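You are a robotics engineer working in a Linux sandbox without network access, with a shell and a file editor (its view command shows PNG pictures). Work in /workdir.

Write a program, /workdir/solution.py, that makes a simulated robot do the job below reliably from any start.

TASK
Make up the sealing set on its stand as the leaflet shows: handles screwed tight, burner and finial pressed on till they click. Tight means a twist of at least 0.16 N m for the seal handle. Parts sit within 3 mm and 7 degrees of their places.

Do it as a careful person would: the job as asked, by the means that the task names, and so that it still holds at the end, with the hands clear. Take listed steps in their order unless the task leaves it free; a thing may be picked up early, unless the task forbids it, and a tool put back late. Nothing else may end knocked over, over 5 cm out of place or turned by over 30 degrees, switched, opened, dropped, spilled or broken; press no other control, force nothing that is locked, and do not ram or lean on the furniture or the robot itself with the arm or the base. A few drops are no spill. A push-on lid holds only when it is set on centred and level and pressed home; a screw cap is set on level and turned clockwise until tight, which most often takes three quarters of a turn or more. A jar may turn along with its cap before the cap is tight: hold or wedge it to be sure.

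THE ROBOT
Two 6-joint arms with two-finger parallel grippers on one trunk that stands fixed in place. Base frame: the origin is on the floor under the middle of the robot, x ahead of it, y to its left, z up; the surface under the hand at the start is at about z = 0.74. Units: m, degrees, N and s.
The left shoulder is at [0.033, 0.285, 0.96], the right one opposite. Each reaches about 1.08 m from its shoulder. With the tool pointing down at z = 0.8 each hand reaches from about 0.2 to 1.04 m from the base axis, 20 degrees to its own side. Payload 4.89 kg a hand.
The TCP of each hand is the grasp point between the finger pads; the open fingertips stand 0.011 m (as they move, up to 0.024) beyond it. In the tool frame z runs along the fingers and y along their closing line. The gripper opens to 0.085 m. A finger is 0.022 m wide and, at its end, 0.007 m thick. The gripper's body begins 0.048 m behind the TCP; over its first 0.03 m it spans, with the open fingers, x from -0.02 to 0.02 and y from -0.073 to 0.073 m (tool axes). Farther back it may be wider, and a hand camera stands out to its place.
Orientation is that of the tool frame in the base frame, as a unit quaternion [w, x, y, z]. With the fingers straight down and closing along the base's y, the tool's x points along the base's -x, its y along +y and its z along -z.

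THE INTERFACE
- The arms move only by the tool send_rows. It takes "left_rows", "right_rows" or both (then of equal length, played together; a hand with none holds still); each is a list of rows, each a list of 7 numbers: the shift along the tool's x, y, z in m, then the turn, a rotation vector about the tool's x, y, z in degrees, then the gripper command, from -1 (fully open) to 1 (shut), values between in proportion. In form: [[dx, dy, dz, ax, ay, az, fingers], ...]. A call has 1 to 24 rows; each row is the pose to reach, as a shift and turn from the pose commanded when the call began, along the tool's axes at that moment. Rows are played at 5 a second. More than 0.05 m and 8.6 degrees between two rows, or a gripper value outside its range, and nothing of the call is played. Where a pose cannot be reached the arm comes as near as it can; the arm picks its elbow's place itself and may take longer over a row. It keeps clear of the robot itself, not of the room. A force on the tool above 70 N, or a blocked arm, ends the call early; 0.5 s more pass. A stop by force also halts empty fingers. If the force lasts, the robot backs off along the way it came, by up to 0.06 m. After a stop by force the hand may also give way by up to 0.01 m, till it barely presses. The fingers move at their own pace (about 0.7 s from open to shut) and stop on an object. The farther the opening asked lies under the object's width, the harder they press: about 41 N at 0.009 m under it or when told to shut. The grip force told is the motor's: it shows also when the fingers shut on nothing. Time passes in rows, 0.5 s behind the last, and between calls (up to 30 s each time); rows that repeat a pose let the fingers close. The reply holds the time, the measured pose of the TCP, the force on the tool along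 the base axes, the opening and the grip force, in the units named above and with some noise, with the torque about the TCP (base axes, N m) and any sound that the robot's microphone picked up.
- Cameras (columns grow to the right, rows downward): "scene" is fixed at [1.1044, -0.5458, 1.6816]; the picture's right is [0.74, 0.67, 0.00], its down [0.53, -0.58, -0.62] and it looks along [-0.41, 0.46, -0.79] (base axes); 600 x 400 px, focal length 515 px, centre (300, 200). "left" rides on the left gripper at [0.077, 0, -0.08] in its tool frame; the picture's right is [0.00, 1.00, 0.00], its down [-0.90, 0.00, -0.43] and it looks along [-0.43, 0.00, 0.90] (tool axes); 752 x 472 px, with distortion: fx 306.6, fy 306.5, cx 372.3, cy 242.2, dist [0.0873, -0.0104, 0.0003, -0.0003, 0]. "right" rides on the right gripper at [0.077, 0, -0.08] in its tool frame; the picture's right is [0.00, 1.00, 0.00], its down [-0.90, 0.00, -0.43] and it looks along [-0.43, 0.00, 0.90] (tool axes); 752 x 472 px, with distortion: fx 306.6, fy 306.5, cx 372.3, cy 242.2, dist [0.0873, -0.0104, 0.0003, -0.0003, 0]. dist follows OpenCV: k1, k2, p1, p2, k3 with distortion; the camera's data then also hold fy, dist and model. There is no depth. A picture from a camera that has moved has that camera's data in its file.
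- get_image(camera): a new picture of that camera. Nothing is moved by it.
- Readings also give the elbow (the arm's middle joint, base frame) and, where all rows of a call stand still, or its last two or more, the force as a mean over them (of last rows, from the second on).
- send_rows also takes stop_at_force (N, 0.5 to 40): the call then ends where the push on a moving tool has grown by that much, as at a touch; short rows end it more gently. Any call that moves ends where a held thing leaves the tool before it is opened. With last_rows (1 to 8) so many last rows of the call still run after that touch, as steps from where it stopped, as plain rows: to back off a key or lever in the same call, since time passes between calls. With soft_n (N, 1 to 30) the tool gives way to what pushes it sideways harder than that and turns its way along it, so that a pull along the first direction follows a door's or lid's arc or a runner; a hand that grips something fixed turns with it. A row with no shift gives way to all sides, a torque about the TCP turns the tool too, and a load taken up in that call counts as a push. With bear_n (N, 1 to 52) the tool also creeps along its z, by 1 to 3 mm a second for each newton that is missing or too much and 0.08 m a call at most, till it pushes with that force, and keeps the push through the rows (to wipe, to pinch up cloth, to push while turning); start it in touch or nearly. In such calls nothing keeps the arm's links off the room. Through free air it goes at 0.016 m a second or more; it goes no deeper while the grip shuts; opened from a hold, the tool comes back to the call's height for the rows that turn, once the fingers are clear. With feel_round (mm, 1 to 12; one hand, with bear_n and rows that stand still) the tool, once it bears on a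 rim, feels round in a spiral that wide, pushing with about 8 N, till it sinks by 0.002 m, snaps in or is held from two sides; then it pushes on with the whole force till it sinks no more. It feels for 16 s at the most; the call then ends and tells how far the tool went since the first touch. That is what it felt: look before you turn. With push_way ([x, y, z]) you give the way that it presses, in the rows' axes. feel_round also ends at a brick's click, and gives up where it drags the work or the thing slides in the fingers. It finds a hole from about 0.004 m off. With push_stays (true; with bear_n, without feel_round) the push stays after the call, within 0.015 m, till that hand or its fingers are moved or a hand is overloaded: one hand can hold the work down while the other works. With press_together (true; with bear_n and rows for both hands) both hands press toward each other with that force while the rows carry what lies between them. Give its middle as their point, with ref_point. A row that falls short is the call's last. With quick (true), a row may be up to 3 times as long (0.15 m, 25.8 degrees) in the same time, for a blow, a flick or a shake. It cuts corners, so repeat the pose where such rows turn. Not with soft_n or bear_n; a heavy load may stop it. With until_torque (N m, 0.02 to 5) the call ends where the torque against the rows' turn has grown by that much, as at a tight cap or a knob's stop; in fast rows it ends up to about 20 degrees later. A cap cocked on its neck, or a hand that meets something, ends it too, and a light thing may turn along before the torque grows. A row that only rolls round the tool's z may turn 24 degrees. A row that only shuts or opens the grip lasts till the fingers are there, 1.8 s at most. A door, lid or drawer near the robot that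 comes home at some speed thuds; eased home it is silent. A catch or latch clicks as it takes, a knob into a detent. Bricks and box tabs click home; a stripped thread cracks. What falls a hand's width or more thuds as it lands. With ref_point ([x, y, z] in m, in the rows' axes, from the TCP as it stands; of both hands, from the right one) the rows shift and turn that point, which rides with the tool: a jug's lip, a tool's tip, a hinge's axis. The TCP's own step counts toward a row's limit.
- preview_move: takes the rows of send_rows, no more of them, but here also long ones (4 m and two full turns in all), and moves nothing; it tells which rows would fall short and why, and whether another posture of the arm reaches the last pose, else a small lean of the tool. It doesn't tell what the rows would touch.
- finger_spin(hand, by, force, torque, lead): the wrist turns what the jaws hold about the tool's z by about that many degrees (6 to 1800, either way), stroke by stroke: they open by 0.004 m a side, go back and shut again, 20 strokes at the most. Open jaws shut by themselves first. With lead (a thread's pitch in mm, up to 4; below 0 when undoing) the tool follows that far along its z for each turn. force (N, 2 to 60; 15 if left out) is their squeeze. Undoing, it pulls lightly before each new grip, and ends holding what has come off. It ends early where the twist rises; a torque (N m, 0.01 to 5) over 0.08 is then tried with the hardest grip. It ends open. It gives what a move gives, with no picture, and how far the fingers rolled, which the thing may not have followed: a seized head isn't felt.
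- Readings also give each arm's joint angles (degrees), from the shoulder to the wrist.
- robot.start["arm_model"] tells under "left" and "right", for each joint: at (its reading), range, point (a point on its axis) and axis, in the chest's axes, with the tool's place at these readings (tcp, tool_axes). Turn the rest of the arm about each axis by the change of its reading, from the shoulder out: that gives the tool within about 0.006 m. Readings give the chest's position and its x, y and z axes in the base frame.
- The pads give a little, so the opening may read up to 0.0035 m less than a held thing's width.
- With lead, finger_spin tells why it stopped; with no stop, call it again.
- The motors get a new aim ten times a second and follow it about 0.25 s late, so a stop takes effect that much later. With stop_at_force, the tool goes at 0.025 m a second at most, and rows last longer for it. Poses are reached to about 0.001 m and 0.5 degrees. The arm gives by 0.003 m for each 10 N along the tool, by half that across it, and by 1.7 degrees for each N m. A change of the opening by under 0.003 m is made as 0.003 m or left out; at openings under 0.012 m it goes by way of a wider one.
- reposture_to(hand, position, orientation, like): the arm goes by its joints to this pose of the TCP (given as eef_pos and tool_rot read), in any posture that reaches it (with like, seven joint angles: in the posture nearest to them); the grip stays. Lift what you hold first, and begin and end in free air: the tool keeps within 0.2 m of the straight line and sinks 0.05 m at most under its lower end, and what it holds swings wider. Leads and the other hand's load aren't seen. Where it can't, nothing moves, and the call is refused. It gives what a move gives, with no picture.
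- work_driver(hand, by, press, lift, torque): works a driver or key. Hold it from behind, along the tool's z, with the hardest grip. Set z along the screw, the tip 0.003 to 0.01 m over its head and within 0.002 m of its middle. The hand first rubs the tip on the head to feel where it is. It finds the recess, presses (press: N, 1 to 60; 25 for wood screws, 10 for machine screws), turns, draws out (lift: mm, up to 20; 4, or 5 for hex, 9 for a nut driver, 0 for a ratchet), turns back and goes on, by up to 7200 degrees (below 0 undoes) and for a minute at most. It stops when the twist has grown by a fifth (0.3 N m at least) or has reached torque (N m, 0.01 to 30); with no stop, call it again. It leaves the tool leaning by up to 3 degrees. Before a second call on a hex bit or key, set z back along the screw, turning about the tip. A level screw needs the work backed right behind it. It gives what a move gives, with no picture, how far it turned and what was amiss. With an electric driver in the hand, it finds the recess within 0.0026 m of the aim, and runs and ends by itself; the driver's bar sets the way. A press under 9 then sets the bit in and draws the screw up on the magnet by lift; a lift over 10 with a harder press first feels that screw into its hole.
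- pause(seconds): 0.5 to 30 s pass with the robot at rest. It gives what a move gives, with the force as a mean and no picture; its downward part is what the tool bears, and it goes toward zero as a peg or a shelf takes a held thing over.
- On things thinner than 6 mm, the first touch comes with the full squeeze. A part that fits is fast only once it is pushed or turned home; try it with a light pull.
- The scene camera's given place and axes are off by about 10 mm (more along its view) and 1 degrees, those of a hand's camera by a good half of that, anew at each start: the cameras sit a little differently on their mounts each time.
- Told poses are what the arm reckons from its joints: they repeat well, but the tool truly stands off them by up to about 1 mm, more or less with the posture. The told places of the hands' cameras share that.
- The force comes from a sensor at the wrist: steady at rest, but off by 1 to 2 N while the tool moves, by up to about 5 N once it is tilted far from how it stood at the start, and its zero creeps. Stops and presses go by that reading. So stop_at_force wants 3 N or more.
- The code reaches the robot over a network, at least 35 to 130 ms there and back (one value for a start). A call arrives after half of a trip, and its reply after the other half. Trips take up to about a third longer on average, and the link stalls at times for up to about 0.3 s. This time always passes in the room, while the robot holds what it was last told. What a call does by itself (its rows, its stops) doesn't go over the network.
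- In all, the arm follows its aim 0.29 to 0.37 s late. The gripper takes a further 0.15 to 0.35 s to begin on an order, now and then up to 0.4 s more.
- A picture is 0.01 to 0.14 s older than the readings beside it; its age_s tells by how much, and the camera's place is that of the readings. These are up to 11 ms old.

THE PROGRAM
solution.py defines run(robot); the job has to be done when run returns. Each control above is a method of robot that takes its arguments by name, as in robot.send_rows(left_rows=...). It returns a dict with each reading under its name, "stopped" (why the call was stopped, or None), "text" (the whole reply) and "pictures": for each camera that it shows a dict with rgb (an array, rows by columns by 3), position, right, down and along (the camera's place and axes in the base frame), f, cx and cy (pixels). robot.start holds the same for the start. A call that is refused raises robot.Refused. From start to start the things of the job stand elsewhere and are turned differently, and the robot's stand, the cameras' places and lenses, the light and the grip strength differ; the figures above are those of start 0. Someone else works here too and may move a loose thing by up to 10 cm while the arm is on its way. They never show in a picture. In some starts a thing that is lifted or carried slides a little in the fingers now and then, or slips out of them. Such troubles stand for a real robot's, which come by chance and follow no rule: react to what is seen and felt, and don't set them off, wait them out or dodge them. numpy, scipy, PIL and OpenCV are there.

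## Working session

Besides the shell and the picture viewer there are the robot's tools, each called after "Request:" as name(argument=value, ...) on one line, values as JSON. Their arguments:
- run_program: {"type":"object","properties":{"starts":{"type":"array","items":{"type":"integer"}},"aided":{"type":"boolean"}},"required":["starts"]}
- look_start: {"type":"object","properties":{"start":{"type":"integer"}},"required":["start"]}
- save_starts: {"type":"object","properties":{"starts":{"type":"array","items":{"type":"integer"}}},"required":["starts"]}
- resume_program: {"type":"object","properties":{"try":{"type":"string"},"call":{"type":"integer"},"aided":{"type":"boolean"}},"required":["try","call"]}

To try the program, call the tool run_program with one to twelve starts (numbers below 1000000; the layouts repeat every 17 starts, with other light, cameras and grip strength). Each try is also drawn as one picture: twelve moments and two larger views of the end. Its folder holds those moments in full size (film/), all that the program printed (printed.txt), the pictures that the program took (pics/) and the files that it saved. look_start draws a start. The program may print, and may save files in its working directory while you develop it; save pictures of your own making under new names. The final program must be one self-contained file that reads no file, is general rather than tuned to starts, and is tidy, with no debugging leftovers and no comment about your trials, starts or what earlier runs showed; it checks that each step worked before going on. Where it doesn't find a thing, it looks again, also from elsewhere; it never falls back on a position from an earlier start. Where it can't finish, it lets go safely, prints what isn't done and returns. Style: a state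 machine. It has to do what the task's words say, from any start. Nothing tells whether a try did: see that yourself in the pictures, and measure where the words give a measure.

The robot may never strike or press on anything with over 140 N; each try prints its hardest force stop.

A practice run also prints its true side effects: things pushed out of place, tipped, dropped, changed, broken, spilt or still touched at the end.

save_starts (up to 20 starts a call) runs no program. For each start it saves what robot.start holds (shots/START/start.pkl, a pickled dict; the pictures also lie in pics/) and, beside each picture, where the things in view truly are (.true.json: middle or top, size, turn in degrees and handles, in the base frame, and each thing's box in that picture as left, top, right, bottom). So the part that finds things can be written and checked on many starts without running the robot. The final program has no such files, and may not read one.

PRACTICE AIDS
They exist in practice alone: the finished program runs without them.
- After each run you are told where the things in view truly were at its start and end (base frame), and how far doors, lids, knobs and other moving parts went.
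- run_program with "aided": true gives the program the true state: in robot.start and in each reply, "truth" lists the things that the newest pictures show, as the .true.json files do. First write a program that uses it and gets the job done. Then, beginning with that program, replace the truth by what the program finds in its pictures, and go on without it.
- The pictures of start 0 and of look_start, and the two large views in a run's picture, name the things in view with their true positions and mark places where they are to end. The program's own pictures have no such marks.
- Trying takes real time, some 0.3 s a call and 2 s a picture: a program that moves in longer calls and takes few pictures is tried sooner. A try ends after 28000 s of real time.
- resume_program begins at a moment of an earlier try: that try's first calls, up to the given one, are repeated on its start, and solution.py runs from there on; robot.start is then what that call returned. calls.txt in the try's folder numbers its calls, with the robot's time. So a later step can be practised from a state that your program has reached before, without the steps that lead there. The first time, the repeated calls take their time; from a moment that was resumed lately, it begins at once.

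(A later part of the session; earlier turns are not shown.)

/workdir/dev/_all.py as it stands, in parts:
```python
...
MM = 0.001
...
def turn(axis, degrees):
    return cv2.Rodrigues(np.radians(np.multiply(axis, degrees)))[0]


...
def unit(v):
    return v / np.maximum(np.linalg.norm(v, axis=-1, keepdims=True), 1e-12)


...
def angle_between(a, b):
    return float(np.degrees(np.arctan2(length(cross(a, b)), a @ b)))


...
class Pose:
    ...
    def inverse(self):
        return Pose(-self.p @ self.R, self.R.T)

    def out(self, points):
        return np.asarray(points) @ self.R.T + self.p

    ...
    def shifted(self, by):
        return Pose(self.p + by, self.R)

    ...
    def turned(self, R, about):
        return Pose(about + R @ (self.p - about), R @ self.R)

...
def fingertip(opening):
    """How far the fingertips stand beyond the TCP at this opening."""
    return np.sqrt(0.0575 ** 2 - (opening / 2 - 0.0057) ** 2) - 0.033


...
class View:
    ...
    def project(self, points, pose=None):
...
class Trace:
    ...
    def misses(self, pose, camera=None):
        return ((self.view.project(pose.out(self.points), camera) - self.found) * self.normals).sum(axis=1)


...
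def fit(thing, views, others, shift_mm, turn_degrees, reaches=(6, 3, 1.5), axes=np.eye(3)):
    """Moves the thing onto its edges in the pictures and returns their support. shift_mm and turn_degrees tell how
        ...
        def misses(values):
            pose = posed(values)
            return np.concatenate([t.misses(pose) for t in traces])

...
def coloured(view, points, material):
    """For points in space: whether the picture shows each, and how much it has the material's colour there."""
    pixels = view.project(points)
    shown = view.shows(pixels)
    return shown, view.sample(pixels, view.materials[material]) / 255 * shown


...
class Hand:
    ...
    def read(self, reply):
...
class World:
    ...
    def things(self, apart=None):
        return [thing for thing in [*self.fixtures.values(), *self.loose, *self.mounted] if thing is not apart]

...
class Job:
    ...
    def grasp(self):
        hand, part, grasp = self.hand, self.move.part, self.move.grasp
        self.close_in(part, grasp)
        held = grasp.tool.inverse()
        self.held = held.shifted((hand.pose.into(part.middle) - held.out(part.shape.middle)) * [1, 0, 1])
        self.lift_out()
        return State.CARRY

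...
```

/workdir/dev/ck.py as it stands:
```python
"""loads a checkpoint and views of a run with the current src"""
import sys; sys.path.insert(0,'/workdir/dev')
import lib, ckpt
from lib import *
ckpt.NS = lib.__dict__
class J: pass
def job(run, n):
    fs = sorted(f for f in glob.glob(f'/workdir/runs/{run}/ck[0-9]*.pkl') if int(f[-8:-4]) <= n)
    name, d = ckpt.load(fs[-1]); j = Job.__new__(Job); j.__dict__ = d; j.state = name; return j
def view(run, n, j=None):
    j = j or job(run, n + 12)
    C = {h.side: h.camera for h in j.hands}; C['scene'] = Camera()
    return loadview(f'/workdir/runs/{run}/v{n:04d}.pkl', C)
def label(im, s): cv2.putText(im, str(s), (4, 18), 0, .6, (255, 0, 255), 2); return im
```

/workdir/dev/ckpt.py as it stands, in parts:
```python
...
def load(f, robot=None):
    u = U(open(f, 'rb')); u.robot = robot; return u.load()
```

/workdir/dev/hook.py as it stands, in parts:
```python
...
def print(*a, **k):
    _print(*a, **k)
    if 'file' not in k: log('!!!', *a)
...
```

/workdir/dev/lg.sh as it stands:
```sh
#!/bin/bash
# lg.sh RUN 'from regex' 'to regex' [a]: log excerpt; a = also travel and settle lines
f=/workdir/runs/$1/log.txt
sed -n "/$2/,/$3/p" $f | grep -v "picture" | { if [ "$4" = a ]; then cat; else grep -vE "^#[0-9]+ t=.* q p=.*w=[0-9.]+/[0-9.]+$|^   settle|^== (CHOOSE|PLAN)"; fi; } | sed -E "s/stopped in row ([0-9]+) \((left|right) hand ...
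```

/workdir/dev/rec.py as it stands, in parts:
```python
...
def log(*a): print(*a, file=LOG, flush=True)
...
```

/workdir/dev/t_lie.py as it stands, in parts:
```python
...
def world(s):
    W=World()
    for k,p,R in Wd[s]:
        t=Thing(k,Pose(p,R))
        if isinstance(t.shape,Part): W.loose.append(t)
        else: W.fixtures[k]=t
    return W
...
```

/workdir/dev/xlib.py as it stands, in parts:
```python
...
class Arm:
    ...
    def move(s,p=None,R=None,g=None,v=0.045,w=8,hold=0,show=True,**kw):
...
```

View /workdir/dev/img/t.png

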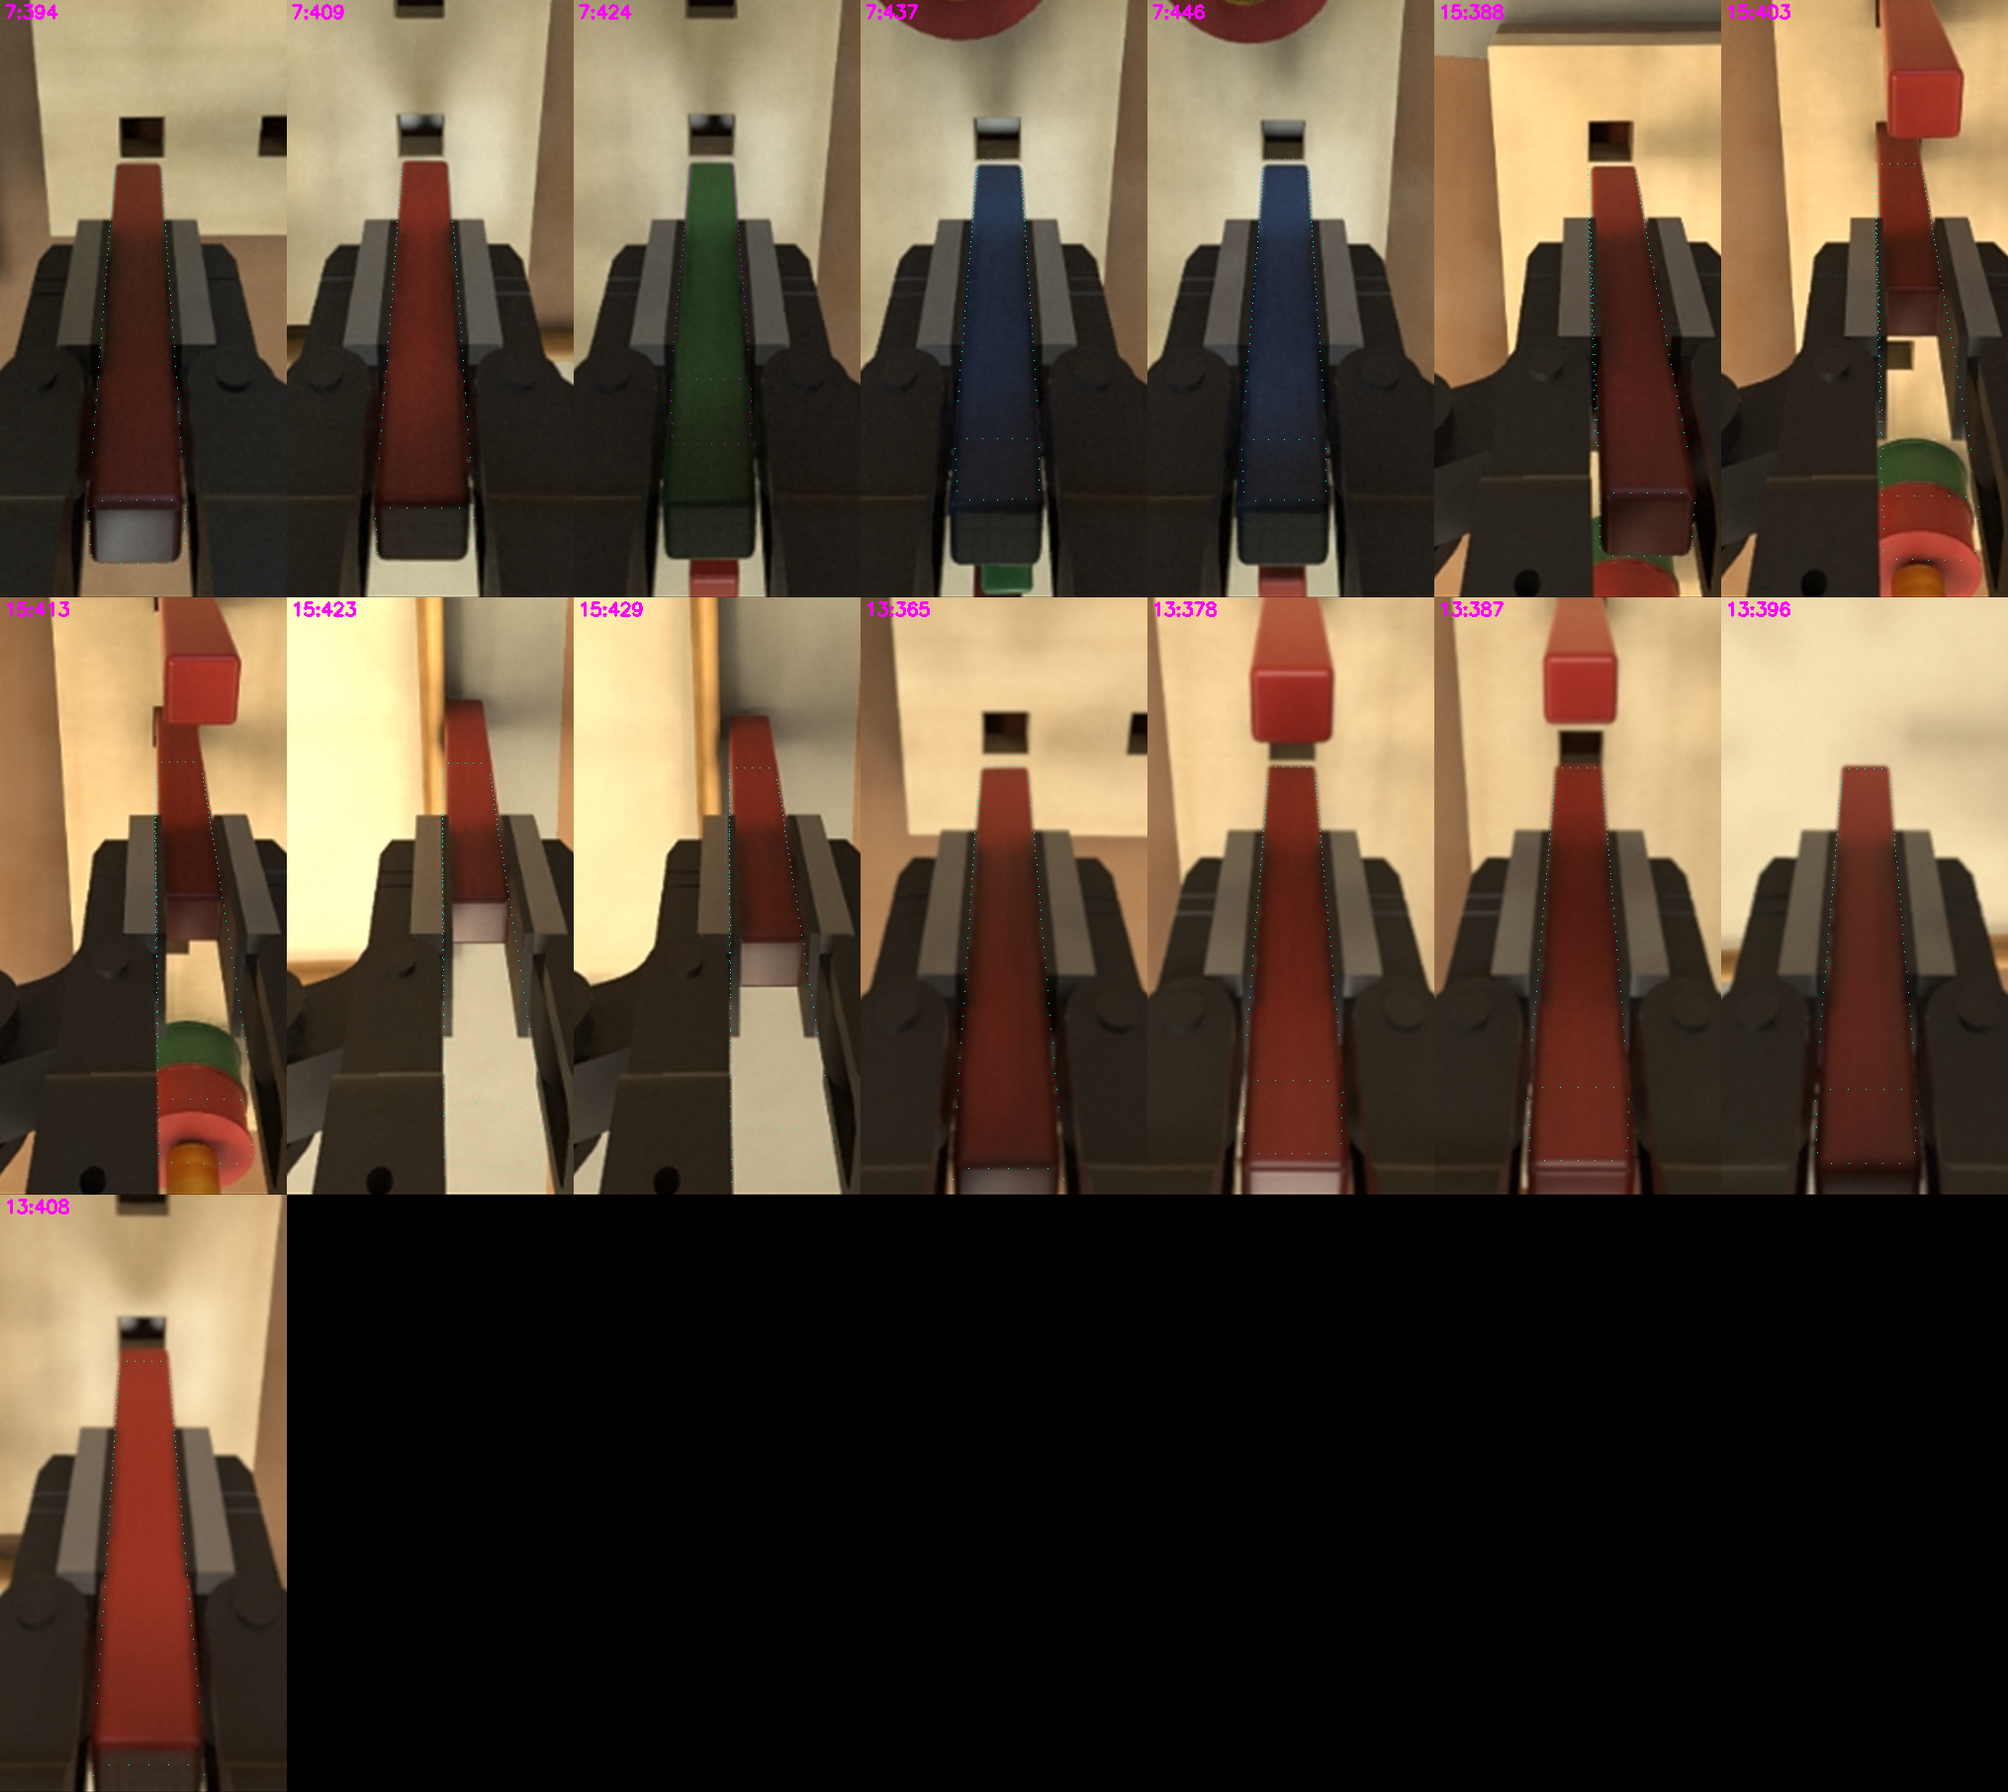

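```bash
cd /workdir && f(){ W=170 dev/lg.sh $1 "$2" "$3" $4 | grep -vE "refit_stand|== (APPROACH|GRASP|CHECK|INSERT|CARRY|CHOOSE|PLAN)|settle" | sed -E 's/ T=\[[^]]*\]//; s/ pick .* goal/ goal/'; echo; }; f 015_start15 'PLAN .baton 2' 'RECOVER' a | head -12;  f 015_start3 'PLAN .baton 1' 'RECOVER'; f 015_start9 'PLAN .baton 2' 'RECOVER'; f 015_start5 'PLAN .baton 1' 'RECOVER' | head -8; f 015_start5 'PLAN .baton 4' 'FINISH' | grep -vE "fit_seated.*(die|ferrule|handle|lamp|burner|snuffer|spool|finial)"; f 015_start15 'PLAN .lamp' 'RECOVER'
```

```text
 plan_step 0.0s: right cost 0.6 pitch 0 tip [ 0. 0. 32.] open 21.0 final True goal [754.83 -95.69 753.8 ] yaw 7.2
#396 t=833.0 r 12 q p=[638.5 251.6 879.7] F=[-0.1, -0.1, -0.2] w=20.8/0.0
#398 t=834.3 r 2 q p=[637.6 252.2 879.8] F=[0.0, 0.4, 0.1] w=20.8/0.0
#399 t=838.2 r 16 {sf5} p=[637.9 251.9 801.8] F=[0.2, 0.0, -0.4] w=20.8/0.1
#400 t=839.7 r 1 {} p=[637. 251.4 801.3] F=[0.0, 0.1, -0.2] w=12.0/45.4
#401 t=841.3 r 5 q p=[637. 251.7 821.5] F=[0.1, 0.2, -0.8] w=12.0/45.9
#402 t=845.9 r 19 q p=[754.3 -96.2 849.6] F=[1.1, 0.1, 0.2] w=12.0/46.0
 fit_held 0.2s: d=[ 0.01 -0.85 -0.09] turn=[-0.12 0. 0.31] sup=(0.6080784201622009, 147)
#404 t=847.7 r 4 q p=[755.6 -95.1 849.5] F=[-4.5, -4.3, 38.1] w=12.0/45.8
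#405 t=848.8 r 15 {sf4} p=[755.3 -95.3 849.4] F=[0.6, 0.6, 3.4] w=12.0/45.5 STOP2
#406 t=865.9 r 4 {'bear_n': 10, 'feel_round': 3, } p=[755.8 -96.8 849.1] F=[-1.8, 2.8, 6.6] w=12.0/46.0 the right tool went since the first touch: [0.
#407 t=866.9 r 14 {sf4} p=[755.7 -96.7 849.1] F=[-0.3, 2.0, 1.5] w=12.0/46.0 STOP2
 plan_step 1.7s: right cost 2.9 pitch 0 tip [ 0. 0. 37.] open 21.0 final True goal [ 771.34 -155.44 753.78] yaw -15.7
#343 t=693.1 r 15 {sf5} p=[700.6 209.2 806.6] F=[-0.9, 0.5, 0.1] w=20.7/0.1
#344 t=694.7 r 1 {} p=[700.6 209.3 806.7] F=[-1.0, 0.6, 0.4] w=12.1/41.2
 fit_held 0.1s: d=[-2.62 -0.3 12.97] turn=[ 0. -6.6 -0.08] sup=(0.8644585609436035, 103)
#349 t=704.9 r 8 {sf4} p=[ 772.5 -154.8 829.2] F=[-0.5, 0.7, -0.2] w=12.1/42.1 STOP8
#350 t=706.2 r 1 {} p=[ 772.4 -154.8 829.2] F=[-0.4, 0.6, 0.0] w=20.7/0.0
 fit_seated 0.0s: red baton like 0.0 d=[-0.07 0.09 -1.6 ] at [-99.94 -50.07 12.4 ]
 fit_seated 0.0s: red baton like 0.01 d=[-0.94 -0.25 0.06] at [-100.5 -49.32 14.06]
!!! baton 1 (red), CHECK: the part is not in its place
== RECOVER [baton 1 (red)] after call 358
 plan_step 1.8s: left cost 5.2 pitch 15 tip [ 6. 0. 37.] open 21.0 final True goal [ 771.88 -155.17 754.28] yaw -15.4
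#370 t=737.5 l 16 {sf5} p=[720.2 290.6 805.9] F=[1.1, -0.2, 0.0] w=20.7/0.0
#371 t=738.9 l 1 {} p=[720.3 290.6 805.9] F=[1.0, -0.3, 0.3] w=12.1/41.9
 fit_held 0.0s: d=[-0.01 -0.08 -0.4 ] turn=[-0.03 -0. 0.06] sup=(0.762499988079071, 80)
#376 t=749.4 l 8 {sf4} p=[ 770.9 -155.3 814.8] F=[0.9, 0.7, 0.9] w=12.1/42.0 STOP8
#377 t=750.7 l 1 {} p=[ 770.9 -155.3 814.8] F=[0.5, 1.0, 0.5] w=20.7/0.1
 fit_seated 0.0s: red baton like 0.89 d=[ 0.06 -0.27 -0.61] at [-100.04 -50.22 13.39]
 plan_step 0.6s: None
!!! baton 2 (red), PLAN: no part can be got at
== RECOVER [baton 2 (red)] after call 379

 plan_step 0.0s: left cost 0.7 pitch 0 tip [ 0. 0. 32.] open 21.0 final True goal [732.8 85.73 754.06] yaw -1.7
#384 t=832.4 l 16 {sf5} p=[614. 394.8 801.9] F=[0.4, 0.4, -0.1] w=20.7/0.0
#385 t=833.7 l 1 {} p=[614. 394.8 801.8] F=[0.5, 0.5, 0.1] w=12.0/46.5
 fit_held 0.1s: d=[-1.33 -0.3 15.14] turn=[ -0.01 -10.06 0.01] sup=(0.8063469529151917, 103)
#390 t=843.6 l 8 {sf4} p=[736. 85.9 824. ] F=[0.7, 0.6, 0.8] w=12.0/46.4
#391 t=844.9 l 1 {} p=[735.8 85.8 822.9] F=[0.7, 0.5, 0.3] w=20.7/0.0
 fit_seated 0.0s: red baton like 0.01 d=[0.27 0.16 2.43] at [-57.68 -49.57 16.43]
 fit_seated 0.0s: red baton like 0.05 d=[-0.09 0.66 0.07] at [-58.05 -49.09 14.07]
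!!! baton 2 (red), CHECK: the part is not in its place
== RECOVER [baton 2 (red)] after call 399
 plan_step 2.6s: None
!!! baton 2 (red), PLAN: no part can be got at
== RECOVER [baton 2 (red)] after call 406
 plan_step 2.6s: None
!!! baton 2 (red), PLAN: no part can be got at
== RECOVER [baton 2 (red)] after call 413
 plan_step 2.7s: None
!!! baton 2 (red), PLAN: no part can be got at
== RECOVER [baton 2 (red)] after call 420
 plan_step 2.7s: None
!!! baton 2 (red), PLAN: no part can be got at
== RECOVER [baton 2 (red)] after call 427
 plan_step 2.2s: None
!!! baton 2 (red), PLAN: no part can be got at
== RECOVER [baton 2 (red)] after call 434
 plan_step 2.6s: None
!!! baton 2 (red), PLAN: no part can be got at
== RECOVER [baton 2 (red)] after call 441
 plan_step 2.0s: None
!!! baton 2 (red), PLAN: no part can be got at
== RECOVER [baton 2 (red)] after call 448
 plan_step 2.5s: None
!!! baton 2 (red), PLAN: no part can be got at
== RECOVER [baton 2 (red)] after call 455

 plan_step 2.9s: left cost 3.5 pitch 15 tip [ 6. 0. 27.] open 21.0 final True goal [887.67 33.7 754.75] yaw 17.2
#416 t=998.9 l 16 {sf5} p=[616. 278.4 795.7] F=[0.7, 0.2, 0.3] w=20.6/0.0
#417 t=1000.5 l 1 {} p=[616.1 278.4 795.8] F=[0.8, 0.4, 0.6] w=11.9/38.5
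 fit_held 0.1s: d=[-0.01 -0.06 -3.18] turn=[-0.16 -0.01 0.22] sup=(0.5770822763442993, 77)
#422 t=1010.1 l 8 {sf4} p=[888.3 33.8 817.4] F=[-0.5, -0.5, -0.8] w=11.9/37.7 STOP4
#423 t=1013.5 l 4 {'bear_n': 10, 'feel_round': 3, } p=[887.6 34.1 805.2] F=[-0.2, 0.0, 0.7] w=11.9/38.1 the left tool went since the first touch: [-0
#424 t=1014.7 l 2 {sf4} p=[887.6 34.1 805.2] F=[1.0, 0.0, 0.0] w=11.9/37.5 STOP2
#425 t=1015.9 l 2 {sf4} p=[887.5 34.1 805.2] F=[0.7, 0.0, 0.1] w=11.9/37.8 STOP2
 plan_step 0.4s: left cost 0.5 pitch 0 tip [ 0. 0. 32.] open 21.0 final True goal [767.65 -3.99 754.32] yaw 17.2
#477 t=1101.6 l 16 {sf5} p=[624. 236.6 801.6] F=[0.6, 0.1, 0.5] w=20.6/0.1
#478 t=1103.0 l 1 {} p=[624. 236.6 801.5] F=[0.3, 0.1, 0.4] w=11.9/38.1
 fit_held 0.2s: d=[-2.1 -0.03 17.58] turn=[ 0.52 -12.21 0.43] sup=(0.7389806509017944, 103)
#483 t=1111.9 l 8 {sf4} p=[772.1 -2.8 825.2] F=[0.9, 0.4, 0.4] w=11.9/37.4
#484 t=1113.3 l 1 {} p=[772.1 -2.8 825.3] F=[0.8, 0.7, 0.6] w=20.6/0.0
 fit_seated 0.0s: blue baton like 0.48 d=[ 0.07 -0.34 0.01] at [ 26.02 -50.05 14.01]
== INSPECT [baton 4 (blue)] after call 486
 fit_seated 0.0s: red baton like 0.78 d=[-0.36 -0.83 -1.12] at [-99.74 -49.99 12.88]
 fit_seated 0.0s: red baton like 0.75 d=[ 1.11 0.33 -0.78] at [-57.9 -49.89 13.22]
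 fit_seated 0.0s: green baton like 0.27 d=[-0. -0.87 -4.2 ] at [-16.11 -49.11 9.8 ]
 fit_seated 0.0s: blue baton like 0.22 d=[ 0.32 0.18 -2.42] at [ 25.66 -50.12 11.58]
== FINISH [baton 4 (blue)] after call 492

 plan_step 11.2s: right cost 4.9 pitch 15 tip [ 3. 0. 22.] open 52.7 final True goal [893.48 16.24 754.05] yaw 37.2
#267 t=573.6 r 10 {sf5} p=[712.9 133.3 788. ] F=[0.2, 0.7, 1.1] w=52.8/0.1
#268 t=575.7 r 1 {} p=[712.9 133.2 788.2] F=[0.7, 1.1, 1.2] w=42.8/45.6
 fit_held 0.2s: d=[ 0.95 -0.12 -0.61] turn=[ 0.03 -1.49 0. ] sup=(0.7441955804824829, 201)
#273 t=585.0 r 8 {sf4} p=[892.7 15.4 802.9] F=[0.4, 0.6, 1.1] w=42.8/44.5 STOP7
#274 t=586.3 r 3 {sf4} p=[892.8 15.4 802.9] F=[0.5, 0.5, 1.4] w=42.8/45.6 STOP3
#275 t=587.5 r 3 {sf4} p=[892.4 15.3 802.8] F=[0.9, 0.5, 1.6] w=42.8/44.9 STOP3
#276 t=588.7 r 3 {sf4} p=[892.4 15.3 803. ] F=[0.4, -0.1, 1.9] w=42.8/45.1 STOP3
!!! lamp, INSERT: the part does not go home
== RECOVER [lamp] after call 276
```

```bash
cd /workdir && python - <<'EOF'
import re,glob
import numpy as np
for f in sorted(glob.glob('runs/01[45]_*/log.txt')):
    L=open(f).read(); out=[]
    for m in re.finditer(r'== CARRY \[([^\]]*)\] after call \d+\n(?:#.*\n)*?#(\d+) picture.*\n   fit_held \S+ d=\[([^\]]*)\] turn=\[([^\]]*)\] sup=\((\S+),',L):
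        d=np.array(m[3].split(),float); t=np.array(m[4].split(),float)
        if np.abs(d).max()>1.6 or np.abs(t).max()>1 or float(m[5])<0.62: out.append(f'{m[1][:9]}#{m[2]} {d.round(1).tolist()} {t[1]:.0f}° s{float(m[5]):.2f}')
    fr=[(m[1][:9],m[2]) for m in re.finditer(r"== INSERT \[([^\]]*)\][^=]*(?:=[^=]+)*?'feel_round.*first touch: (\[[^\]]*\])",L)]
    print(f[5:-8],'; '.join(out)); print('     feel:',[(a,(np.array(eval(b))*1000).round(1).tolist()) for a,b in fr]); 
    for l in L.split('\n'):
        if 'leant' in l or 'left the tool' in l or 'heard' in l and 'snap' not in l: print('     ',l[:30],l[l.index('w='):][:110])
EOF
```

```text
014_start0 die 3#114 [-0.0, 0.4, 3.2] 0° s0.84
     feel: [('handle 3', [2.6, 1.4, -4.1])]
014_start1 
     feel: [('finial', [-0.9, 0.5, 0.0]), ('baton 3 (', [-3.4, -1.0, 0.2])]
      #214 t=450.2 send_r r 9 q p=[  w=37.2/0.0 the right upper arm leant on something, up to 6 N
      #216 t=451.5 send_r r 2 q p=[  w=37.2/0.0 the right upper arm leant on something, up to 6 N
      #217 t=455.4 send_r r 16 {'sto w=37.2/0.2 the right upper arm leant on something, up to 7 N
014_start12 
     feel: [('die 1', [-0.7, 1.3, 0.4]), ('handle 1', [0.2, -1.6, -0.3]), ('lamp', [-1.2, 0.8, 0.3])]
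      #208 t=458.0 send_r r 10 q p=[ w=0.0/34.9 stopped in row 9 (right hand): the held thing left the tool; the commanded pose is now the measured
      #239 t=526.8 send_r r 5 {'stop w=27.2/43.8 the right forearm leant on something, up to 22 N stopped in row 5 (right hand): the force on the t
014_start14 
     feel: []
015_start13 baton 2 (#378 [-2.1, -0.2, 7.8] -4° s0.71
     feel: [('baton 2 (', [-0.5, -2.7, -14.0]), ('baton 3 (', [-1.7, 1.4, 0.1])]
015_start15 handle 3#207 [7.2, -0.4, 1.2] 15° s0.93; lamp#271 [1.0, -0.1, -0.6] -1° s0.74; lamp#280 [0.7, -0.0, 4.9] 3° s0.77; red spool#344 [1.9, -0.1, -0.4] -1° s0.88; baton 2 (#403 [0.0, -0.8, -0.1] 0° s0.61; baton 2 (#429 [-0.0, -0.0, -2.7] -0° s0.88; baton 2 (#441 [0.0, -0.0, -2.1] -0° s0.72; baton 2 (#447 [0.0, -0.0, -1.8] 0° s0.75
     feel: [('baton 1 (', [-0.2, -0.4, -12.9]), ('baton 2 (', [4.8, 0.9, -0.6]), ('baton 2 (', [-3.2, 3.3, -0.5])]
015_start2 
     feel: [('green spo', [1.5, -0.7, -0.1]), ('finial', [0.9, -0.7, 0.1]), ('baton 1 (', [0.1, 0.3, -12.9])]
      #71 t=138.7 send_r r 5 q p=[ 7 w=7.6/49.3 stopped in row 5 (right hand): the held thing left the tool; the commanded pose is now the measured
015_start3 baton 1 (#347 [-2.6, -0.3, 13.0] -7° s0.86
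     feel: []
015_start5 green spo#369 [-0.7, -0.3, -5.0] -1° s0.70; baton 1 (#420 [-0.0, -0.1, -3.2] -0° s0.58; baton 1 (#430 [1.1, -0.4, 12.3] 0° s0.73; baton 2 (#443 [4.0, 0.4, -2.4] -2° s0.71; baton 4 (#481 [-2.1, -0.0, 17.6] -12° s0.74
     feel: [('finial', [-0.8, 0.6, 0.0]), ('baton 1 (', [-0.9, 0.3, -12.8]), ('baton 2 (', [-0.6, 1.1, -13.1]), ('baton 2 (', [-0.4, 0.0, -13.3])]
015_start7 handle 3#209 [2.7, -0.4, -1.6] 5° s0.91; baton 3 (#424 [-3.0, -0.5, 15.8] -6° s0.83; baton 4 (#437 [-3.2, -0.4, 10.5] -2° s0.91
     feel: [('handle 2', [0.8, 3.2, -4.0]), ('baton 1 (', [0.0, -0.1, -12.9]), ('baton 2 (', [-0.5, -0.2, -12.7]), ('baton 4 (', [-0.4, 4.6, -14.0])]
015_start8 baton 3 (#467 [1.0, 0.4, -2.1] -2° s0.75; baton 3 (#497 [0.7, 0.2, 0.2] -2° s0.80; baton 4 (#510 [1.0, 0.4, -2.0] -2° s0.81
     feel: []
015_start9 baton 2 (#388 [-1.3, -0.3, 15.1] -10° s0.81
     feel: [('die 3', [-2.2, 1.9, 0.2]), ('green spo', [-0.7, -0.5, 0.0])]
```

```bash
cd /workdir
cat > dev/ds_held.py <<'EOF'
"""dataset of carry pictures: (run, picture, first-carry checkpoint, slide by touch)"""
from ck import *
import re
def cases(pattern='01[45]_*'):
    for f in sorted(glob.glob(f'/workdir/runs/{pattern}/log.txt')):
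        run=f.split('/')[-2]; L=open(f).read()
        for m in re.finditer(r'== GRASP [^=]*(?:=[^=]+)*?== CARRY \[([^\]]*)\] after call (\d+)\n(?:#.*\n)*?#(\d+) picture.*\n((?:[^=]|=[^=])*)== (INSERT|SET_DOWN|RECOVER)((?:[^=]|=[^=])*)== (\w+)',L):
            zs=re.findall(r"(?:stop_at_force|feel_round).* p=\[([^\]]*)\].*",m[6])
            yield run,m[1],int(m[2]),int(m[3]),(np.array(zs[-1].split(),float)*MM if zs else None),m[7]
EOF
cat > dev/t_held.py <<'EOF'
from ds_held import *
def support(traces, pose, within=1.0):
    agree = np.concatenate([np.sqrt(t.weights) * (np.abs(t.misses(pose)) < within) for t in traces])
    normals = np.vstack([t.normals @ (lambda d: np.array([[d[0], -d[1]], [d[1], d[0]]]))(unit(np.diff(t.view.project(pose.out([0*Z, MM*Z])), axis=0)[0])) for t in traces])
    mean = agree.sum() / max(len(agree), 1)
    A = normals.T * agree @ normals + 2 * mean * np.eye(2); N = normals.T @ normals + 2 * np.eye(2)
    return float(np.linalg.eigvals(np.linalg.solve(N, A)).real.min()), len(agree)
lib.support=support
def fit_held(part, held, view, others, span):
    view.carried = [part]
    axes, turns, first = view.tool.R, part.shape.square, view.tool @ held
    def tried(slide, degrees):
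        part.pose = first.turned(turn(axes[:, 1], degrees), view.tool.out(Z*0.012)).shifted(-Z * slide * MM)
        share, count = fit(part, [view], others, (0.3, 0.5, 2), (0.3, 3 if degrees else 0.7, 0.7 * turns), (7, 4, 2.5, 1.5), axes)
        shown, colour = coloured(view, part.inside, part.shape.material)
        return share * (count > 20), part.pose, slide, degrees
    return [tried(s, d) for s in np.arange(0, span, 3) for d in (0, -8, 8, -16, 16)]
k=int(sys.argv[1])
for i,(run,name,n0,n,tool,nxt) in enumerate(cases()):
    if i%2!=k: continue
    j=job(run,n0); v=view(run,n,j); p=j.move.part; held=j.held
    tip=j.move.grasp.tool.out(Z*fingertip(j.move.grasp.width))
    span=(p.shape.height-tip[2])/MM if angle_between(j.move.grasp.tool.R[:,2],-Z)<40 else 20
    R=fit_held(p,held,v,j.world.things(p),span); first=v.tool@held
    truth=None if tool is None else (tool[2]-(j.move.goal@held.inverse()).p[2])/MM
    rows=[]
    for sh,pose,s,d in R:
        dd=(pose.out(p.shape.middle)-first.out(p.shape.middle))/MM
        rows.append((sh,-dd[2],dd@v.tool.R[:,0],Rotation.from_matrix(first.R.T@pose.R).as_rotvec(degrees=True)@first.R.T@v.tool.R[:,1],s,d))
    pickle.dump((run,name,n,truth,nxt,np.array(rows)),open(f'/tmp/held_{i}.pkl','wb'))
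EOF
cd dev; rm -f /tmp/held_*; time (python t_held.py 0 & python t_held.py 1; wait)
cat > t_held2.py <<'EOF'
import glob,pickle,numpy as np
np.set_printoptions(precision=2,suppress=True,linewidth=200)
D=[pickle.load(open(f,'rb')) for f in sorted(glob.glob('/tmp/held_*'),key=lambda f:int(f[10:-4]))]
print(len(D)); K={}
for run,name,n,truth,nxt,r in D:
    b=r[np.argmax(r[:,0])]; K.setdefault(name.split()[0],[]).append((r[0,0],b[0]-r[0,0],(truth or 0)-r[0,1]))
    if b[0]>r[0,0]+0.12 or truth and abs(truth-r[0,1])>1.6 or r[0,0]<0.45: print(run[4:],name[:8],n,nxt[:4],'truth %.1f'%(truth or 0),'nom',r[0,:4],'best',b[:4])
for k,v in K.items(): v=np.array(v); print(k,len(v),'nom',np.percentile(v[:,0],[0,10,50]),'gain',np.percentile(v[:,1],[50,90]),'err',np.percentile(v[:,2],[10,50,90]))
EOF
python t_held2.py
```

```text
221
start0 ferrule  153 CHEC truth -0.8 nom [ 0.78 -0.46  0.   -0.46] best [ 0.9   1.19 -1.47 -3.37]
start1 lamp 274 CHEC truth 0.1 nom [ 0.64 -0.72 -0.21  1.5 ] best [ 0.8  -0.54  0.22 -0.6 ]
start14 die 1 47 CHEC truth 0.1 nom [ 0.77 -0.47 -0.27 -0.16] best [ 0.93  0.39 -0.86  0.1 ]
start13 ferrule  112 CHEC truth 0.1 nom [ 0.54  0.41  0.03 -0.34] best [ 0.7  -2.59  3.    3.92]
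start13 lamp 256 CHEC truth 0.1 nom [ 0.52 -1.04 -0.16  0.67] best [ 0.72 -0.29  0.16 -0.87]
start13 baton 2  378 RECO truth 13.9 nom [ 0.54 -0.68 -0.1  -0.56] best [ 0.62  5.99 -0.24 -2.46]
start13 baton 2  408 CHEC truth -0.2 nom [ 0.39  0.65 -0.02  0.09] best [ 0.89  5.2  -0.1   5.54]
start15 die 3 73 CHEC truth 2.8 nom [ 0.93  0.27 -0.09  0.12] best [ 0.96  1.29 -0.74  0.41]
start15 handle 3 207 CHOO truth 1.7 nom [ 0.56 -0.63  0.    0.06] best [ 0.81 -3.6   6.74 15.06]
start15 lamp 271 RECO truth 5.7 nom [ 0.61 -0.37  0.08  0.84] best [ 0.68 -0.74  0.53  0.96]
start15 finial 357 PRES truth 1.1 nom [ 0.55  1.27  0.03 -0.02] best [  0.81   5.55  -0.92 -16.13]
start15 baton 2  403 RECO truth 38.4 nom [ 0.52 -0.04  0.05  0.31] best [ 0.67 38.81 -0.07 -0.02]
start2 die 2 60 CHEC truth 0.2 nom [ 0.74  0.67 -0.23  0.23] best [ 0.88  1.15 -0.74  0.76]
start2 lamp 284 CHEC truth 0.5 nom [ 0.59 -0.27 -0.14  1.16] best [ 0.72  0.04  0.3  -0.78]
start3 snuffer 284 CHEC truth 0.9 nom [ 0.66 -0.49 -0.05 -0.01] best [ 0.81  3.77 -0.91 -9.98]
start3 baton 1  347 CHEC truth 13.7 nom [ 0.51  0.21 -0.01  0.11] best [ 0.68  7.24 -0.59 -5.61]
start5 die 2 60 CHEC truth 0.3 nom [ 0.79 -0.06 -0.06  0.15] best [ 0.91  1.18 -0.8   0.51]
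start5 ferrule  86 CHEC truth 0.6 nom [ 0.73  0.26  0.11 -0.31] best [ 0.86  1.47 -1.17 -2.12]
start5 handle 3 254 CHOO truth -0.0 nom [ 0.8  -0.96  0.07  0.2 ] best [ 0.93 -0.06  2.97 11.09]
start5 baton 1  420 RECO truth -0.4 nom [ 0.56 -2.24 -0.16 -0.38] best [ 0.71  3.54  1.63 -7.7 ]
start5 baton 2  443 RECO truth -0.1 nom [0.55 0.81 0.08 0.53] best [ 0.74  1.56 -0.06  0.42]
start5 baton 4  481 CHEC truth 14.4 nom [ 0.56 -0.13  0.11  0.82] best [ 0.58  3.06 -0.12 -0.62]
start7 ferrule  99 CHEC truth -0.2 nom [ 0.64 -1.   -0.08  0.14] best [ 0.78 -4.05  2.76  5.22]
start7 handle 3 209 CHOO truth 0.6 nom [0.44 1.45 0.09 0.19] best [ 0.78 -0.3   2.04  4.09]
start7 baton 3  424 CHEC truth 14.0 nom [0.61 0.37 0.07 0.64] best [ 0.68  4.39  0.05 -5.24]
start7 baton 4  437 RECO truth 14.9 nom [ 0.65 -0.69 -0.09 -0.46] best [ 0.74  5.01  0.14 -5.  ]
start7 baton 4  467 CHEC truth 1.2 nom [ 0.21 -0.42  0.01  0.12] best [ 0.86  5.34 -0.05  3.52]
start8 ferrule  159 CHEC truth 0.1 nom [ 0.76  0.1  -0.02 -0.37] best [ 0.9   1.45 -1.33 -3.08]
start8 baton 3  467 RECO truth 0.6 nom [ 0.43 -0.11 -0.02 -0.07] best [ 0.72 57.56  0.29  8.68]
start8 baton 3  497 CHEC truth 0.4 nom [ 0.49  1.1  -0.04 -0.82] best [  0.76  21.82  -2.11 -10.85]
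start8 baton 4  510 CHEC truth 0.3 nom [ 0.51 -0.19  0.03 -0.02] best [ 0.73  4.57  0.11 -5.9 ]
start9 die 3 72 CHEC truth 0.1 nom [ 0.6   0.17 -0.02 -0.18] best [ 0.79  0.43 -1.47 -1.31]
start9 baton 1  375 CHEC truth -0.5 nom [ 0.47 -0.54 -0.07  0.05] best [  0.82  19.49   0.2  -13.68]
start9 baton 2  388 CHEC truth 13.1 nom [0.61 0.37 0.01 0.76] best [ 0.75  4.58  0.06 -5.06]
die 36 nom [0.6  0.7  0.89] gain [0.04 0.11] err [-0.74 -0.13  0.4 ]
ferrule 36 nom [0.54 0.64 0.77] gain [0.03 0.13] err [-0.28  0.21  0.52]
handle 51 nom [0.44 0.74 0.85] gain [0.   0.06] err [-0.23  0.41  0.93]
lamp 11 nom [0.52 0.59 0.68] gain [0.06 0.16] err [-0.02  0.72  1.19]
burner 10 nom [0.67 0.68 0.79] gain [0.05 0.1 ] err [-1.3  -0.79 -0.39]
snuffer 10 nom [0.66 0.66 0.74] gain [0.05 0.11] err [0.03 0.28 1.03]
green 10 nom [0.5  0.67 0.79] gain [0.   0.07] err [-0.62 -0.01  0.2 ]
red 10 nom [0.59 0.66 0.74] gain [0.03 0.1 ] err [-0.67 -0.02  0.67]
finial 10 nom [0.55 0.66 0.8 ] gain [0.   0.12] err [-1.01 -0.51  0.02]
baton 37 nom [0.21 0.49 0.66] gain [0.07 0.28] err [-0.82 -0.27 13.99]
real	0m46.103s
user	1m30.343s
sys	0m0.893s
```

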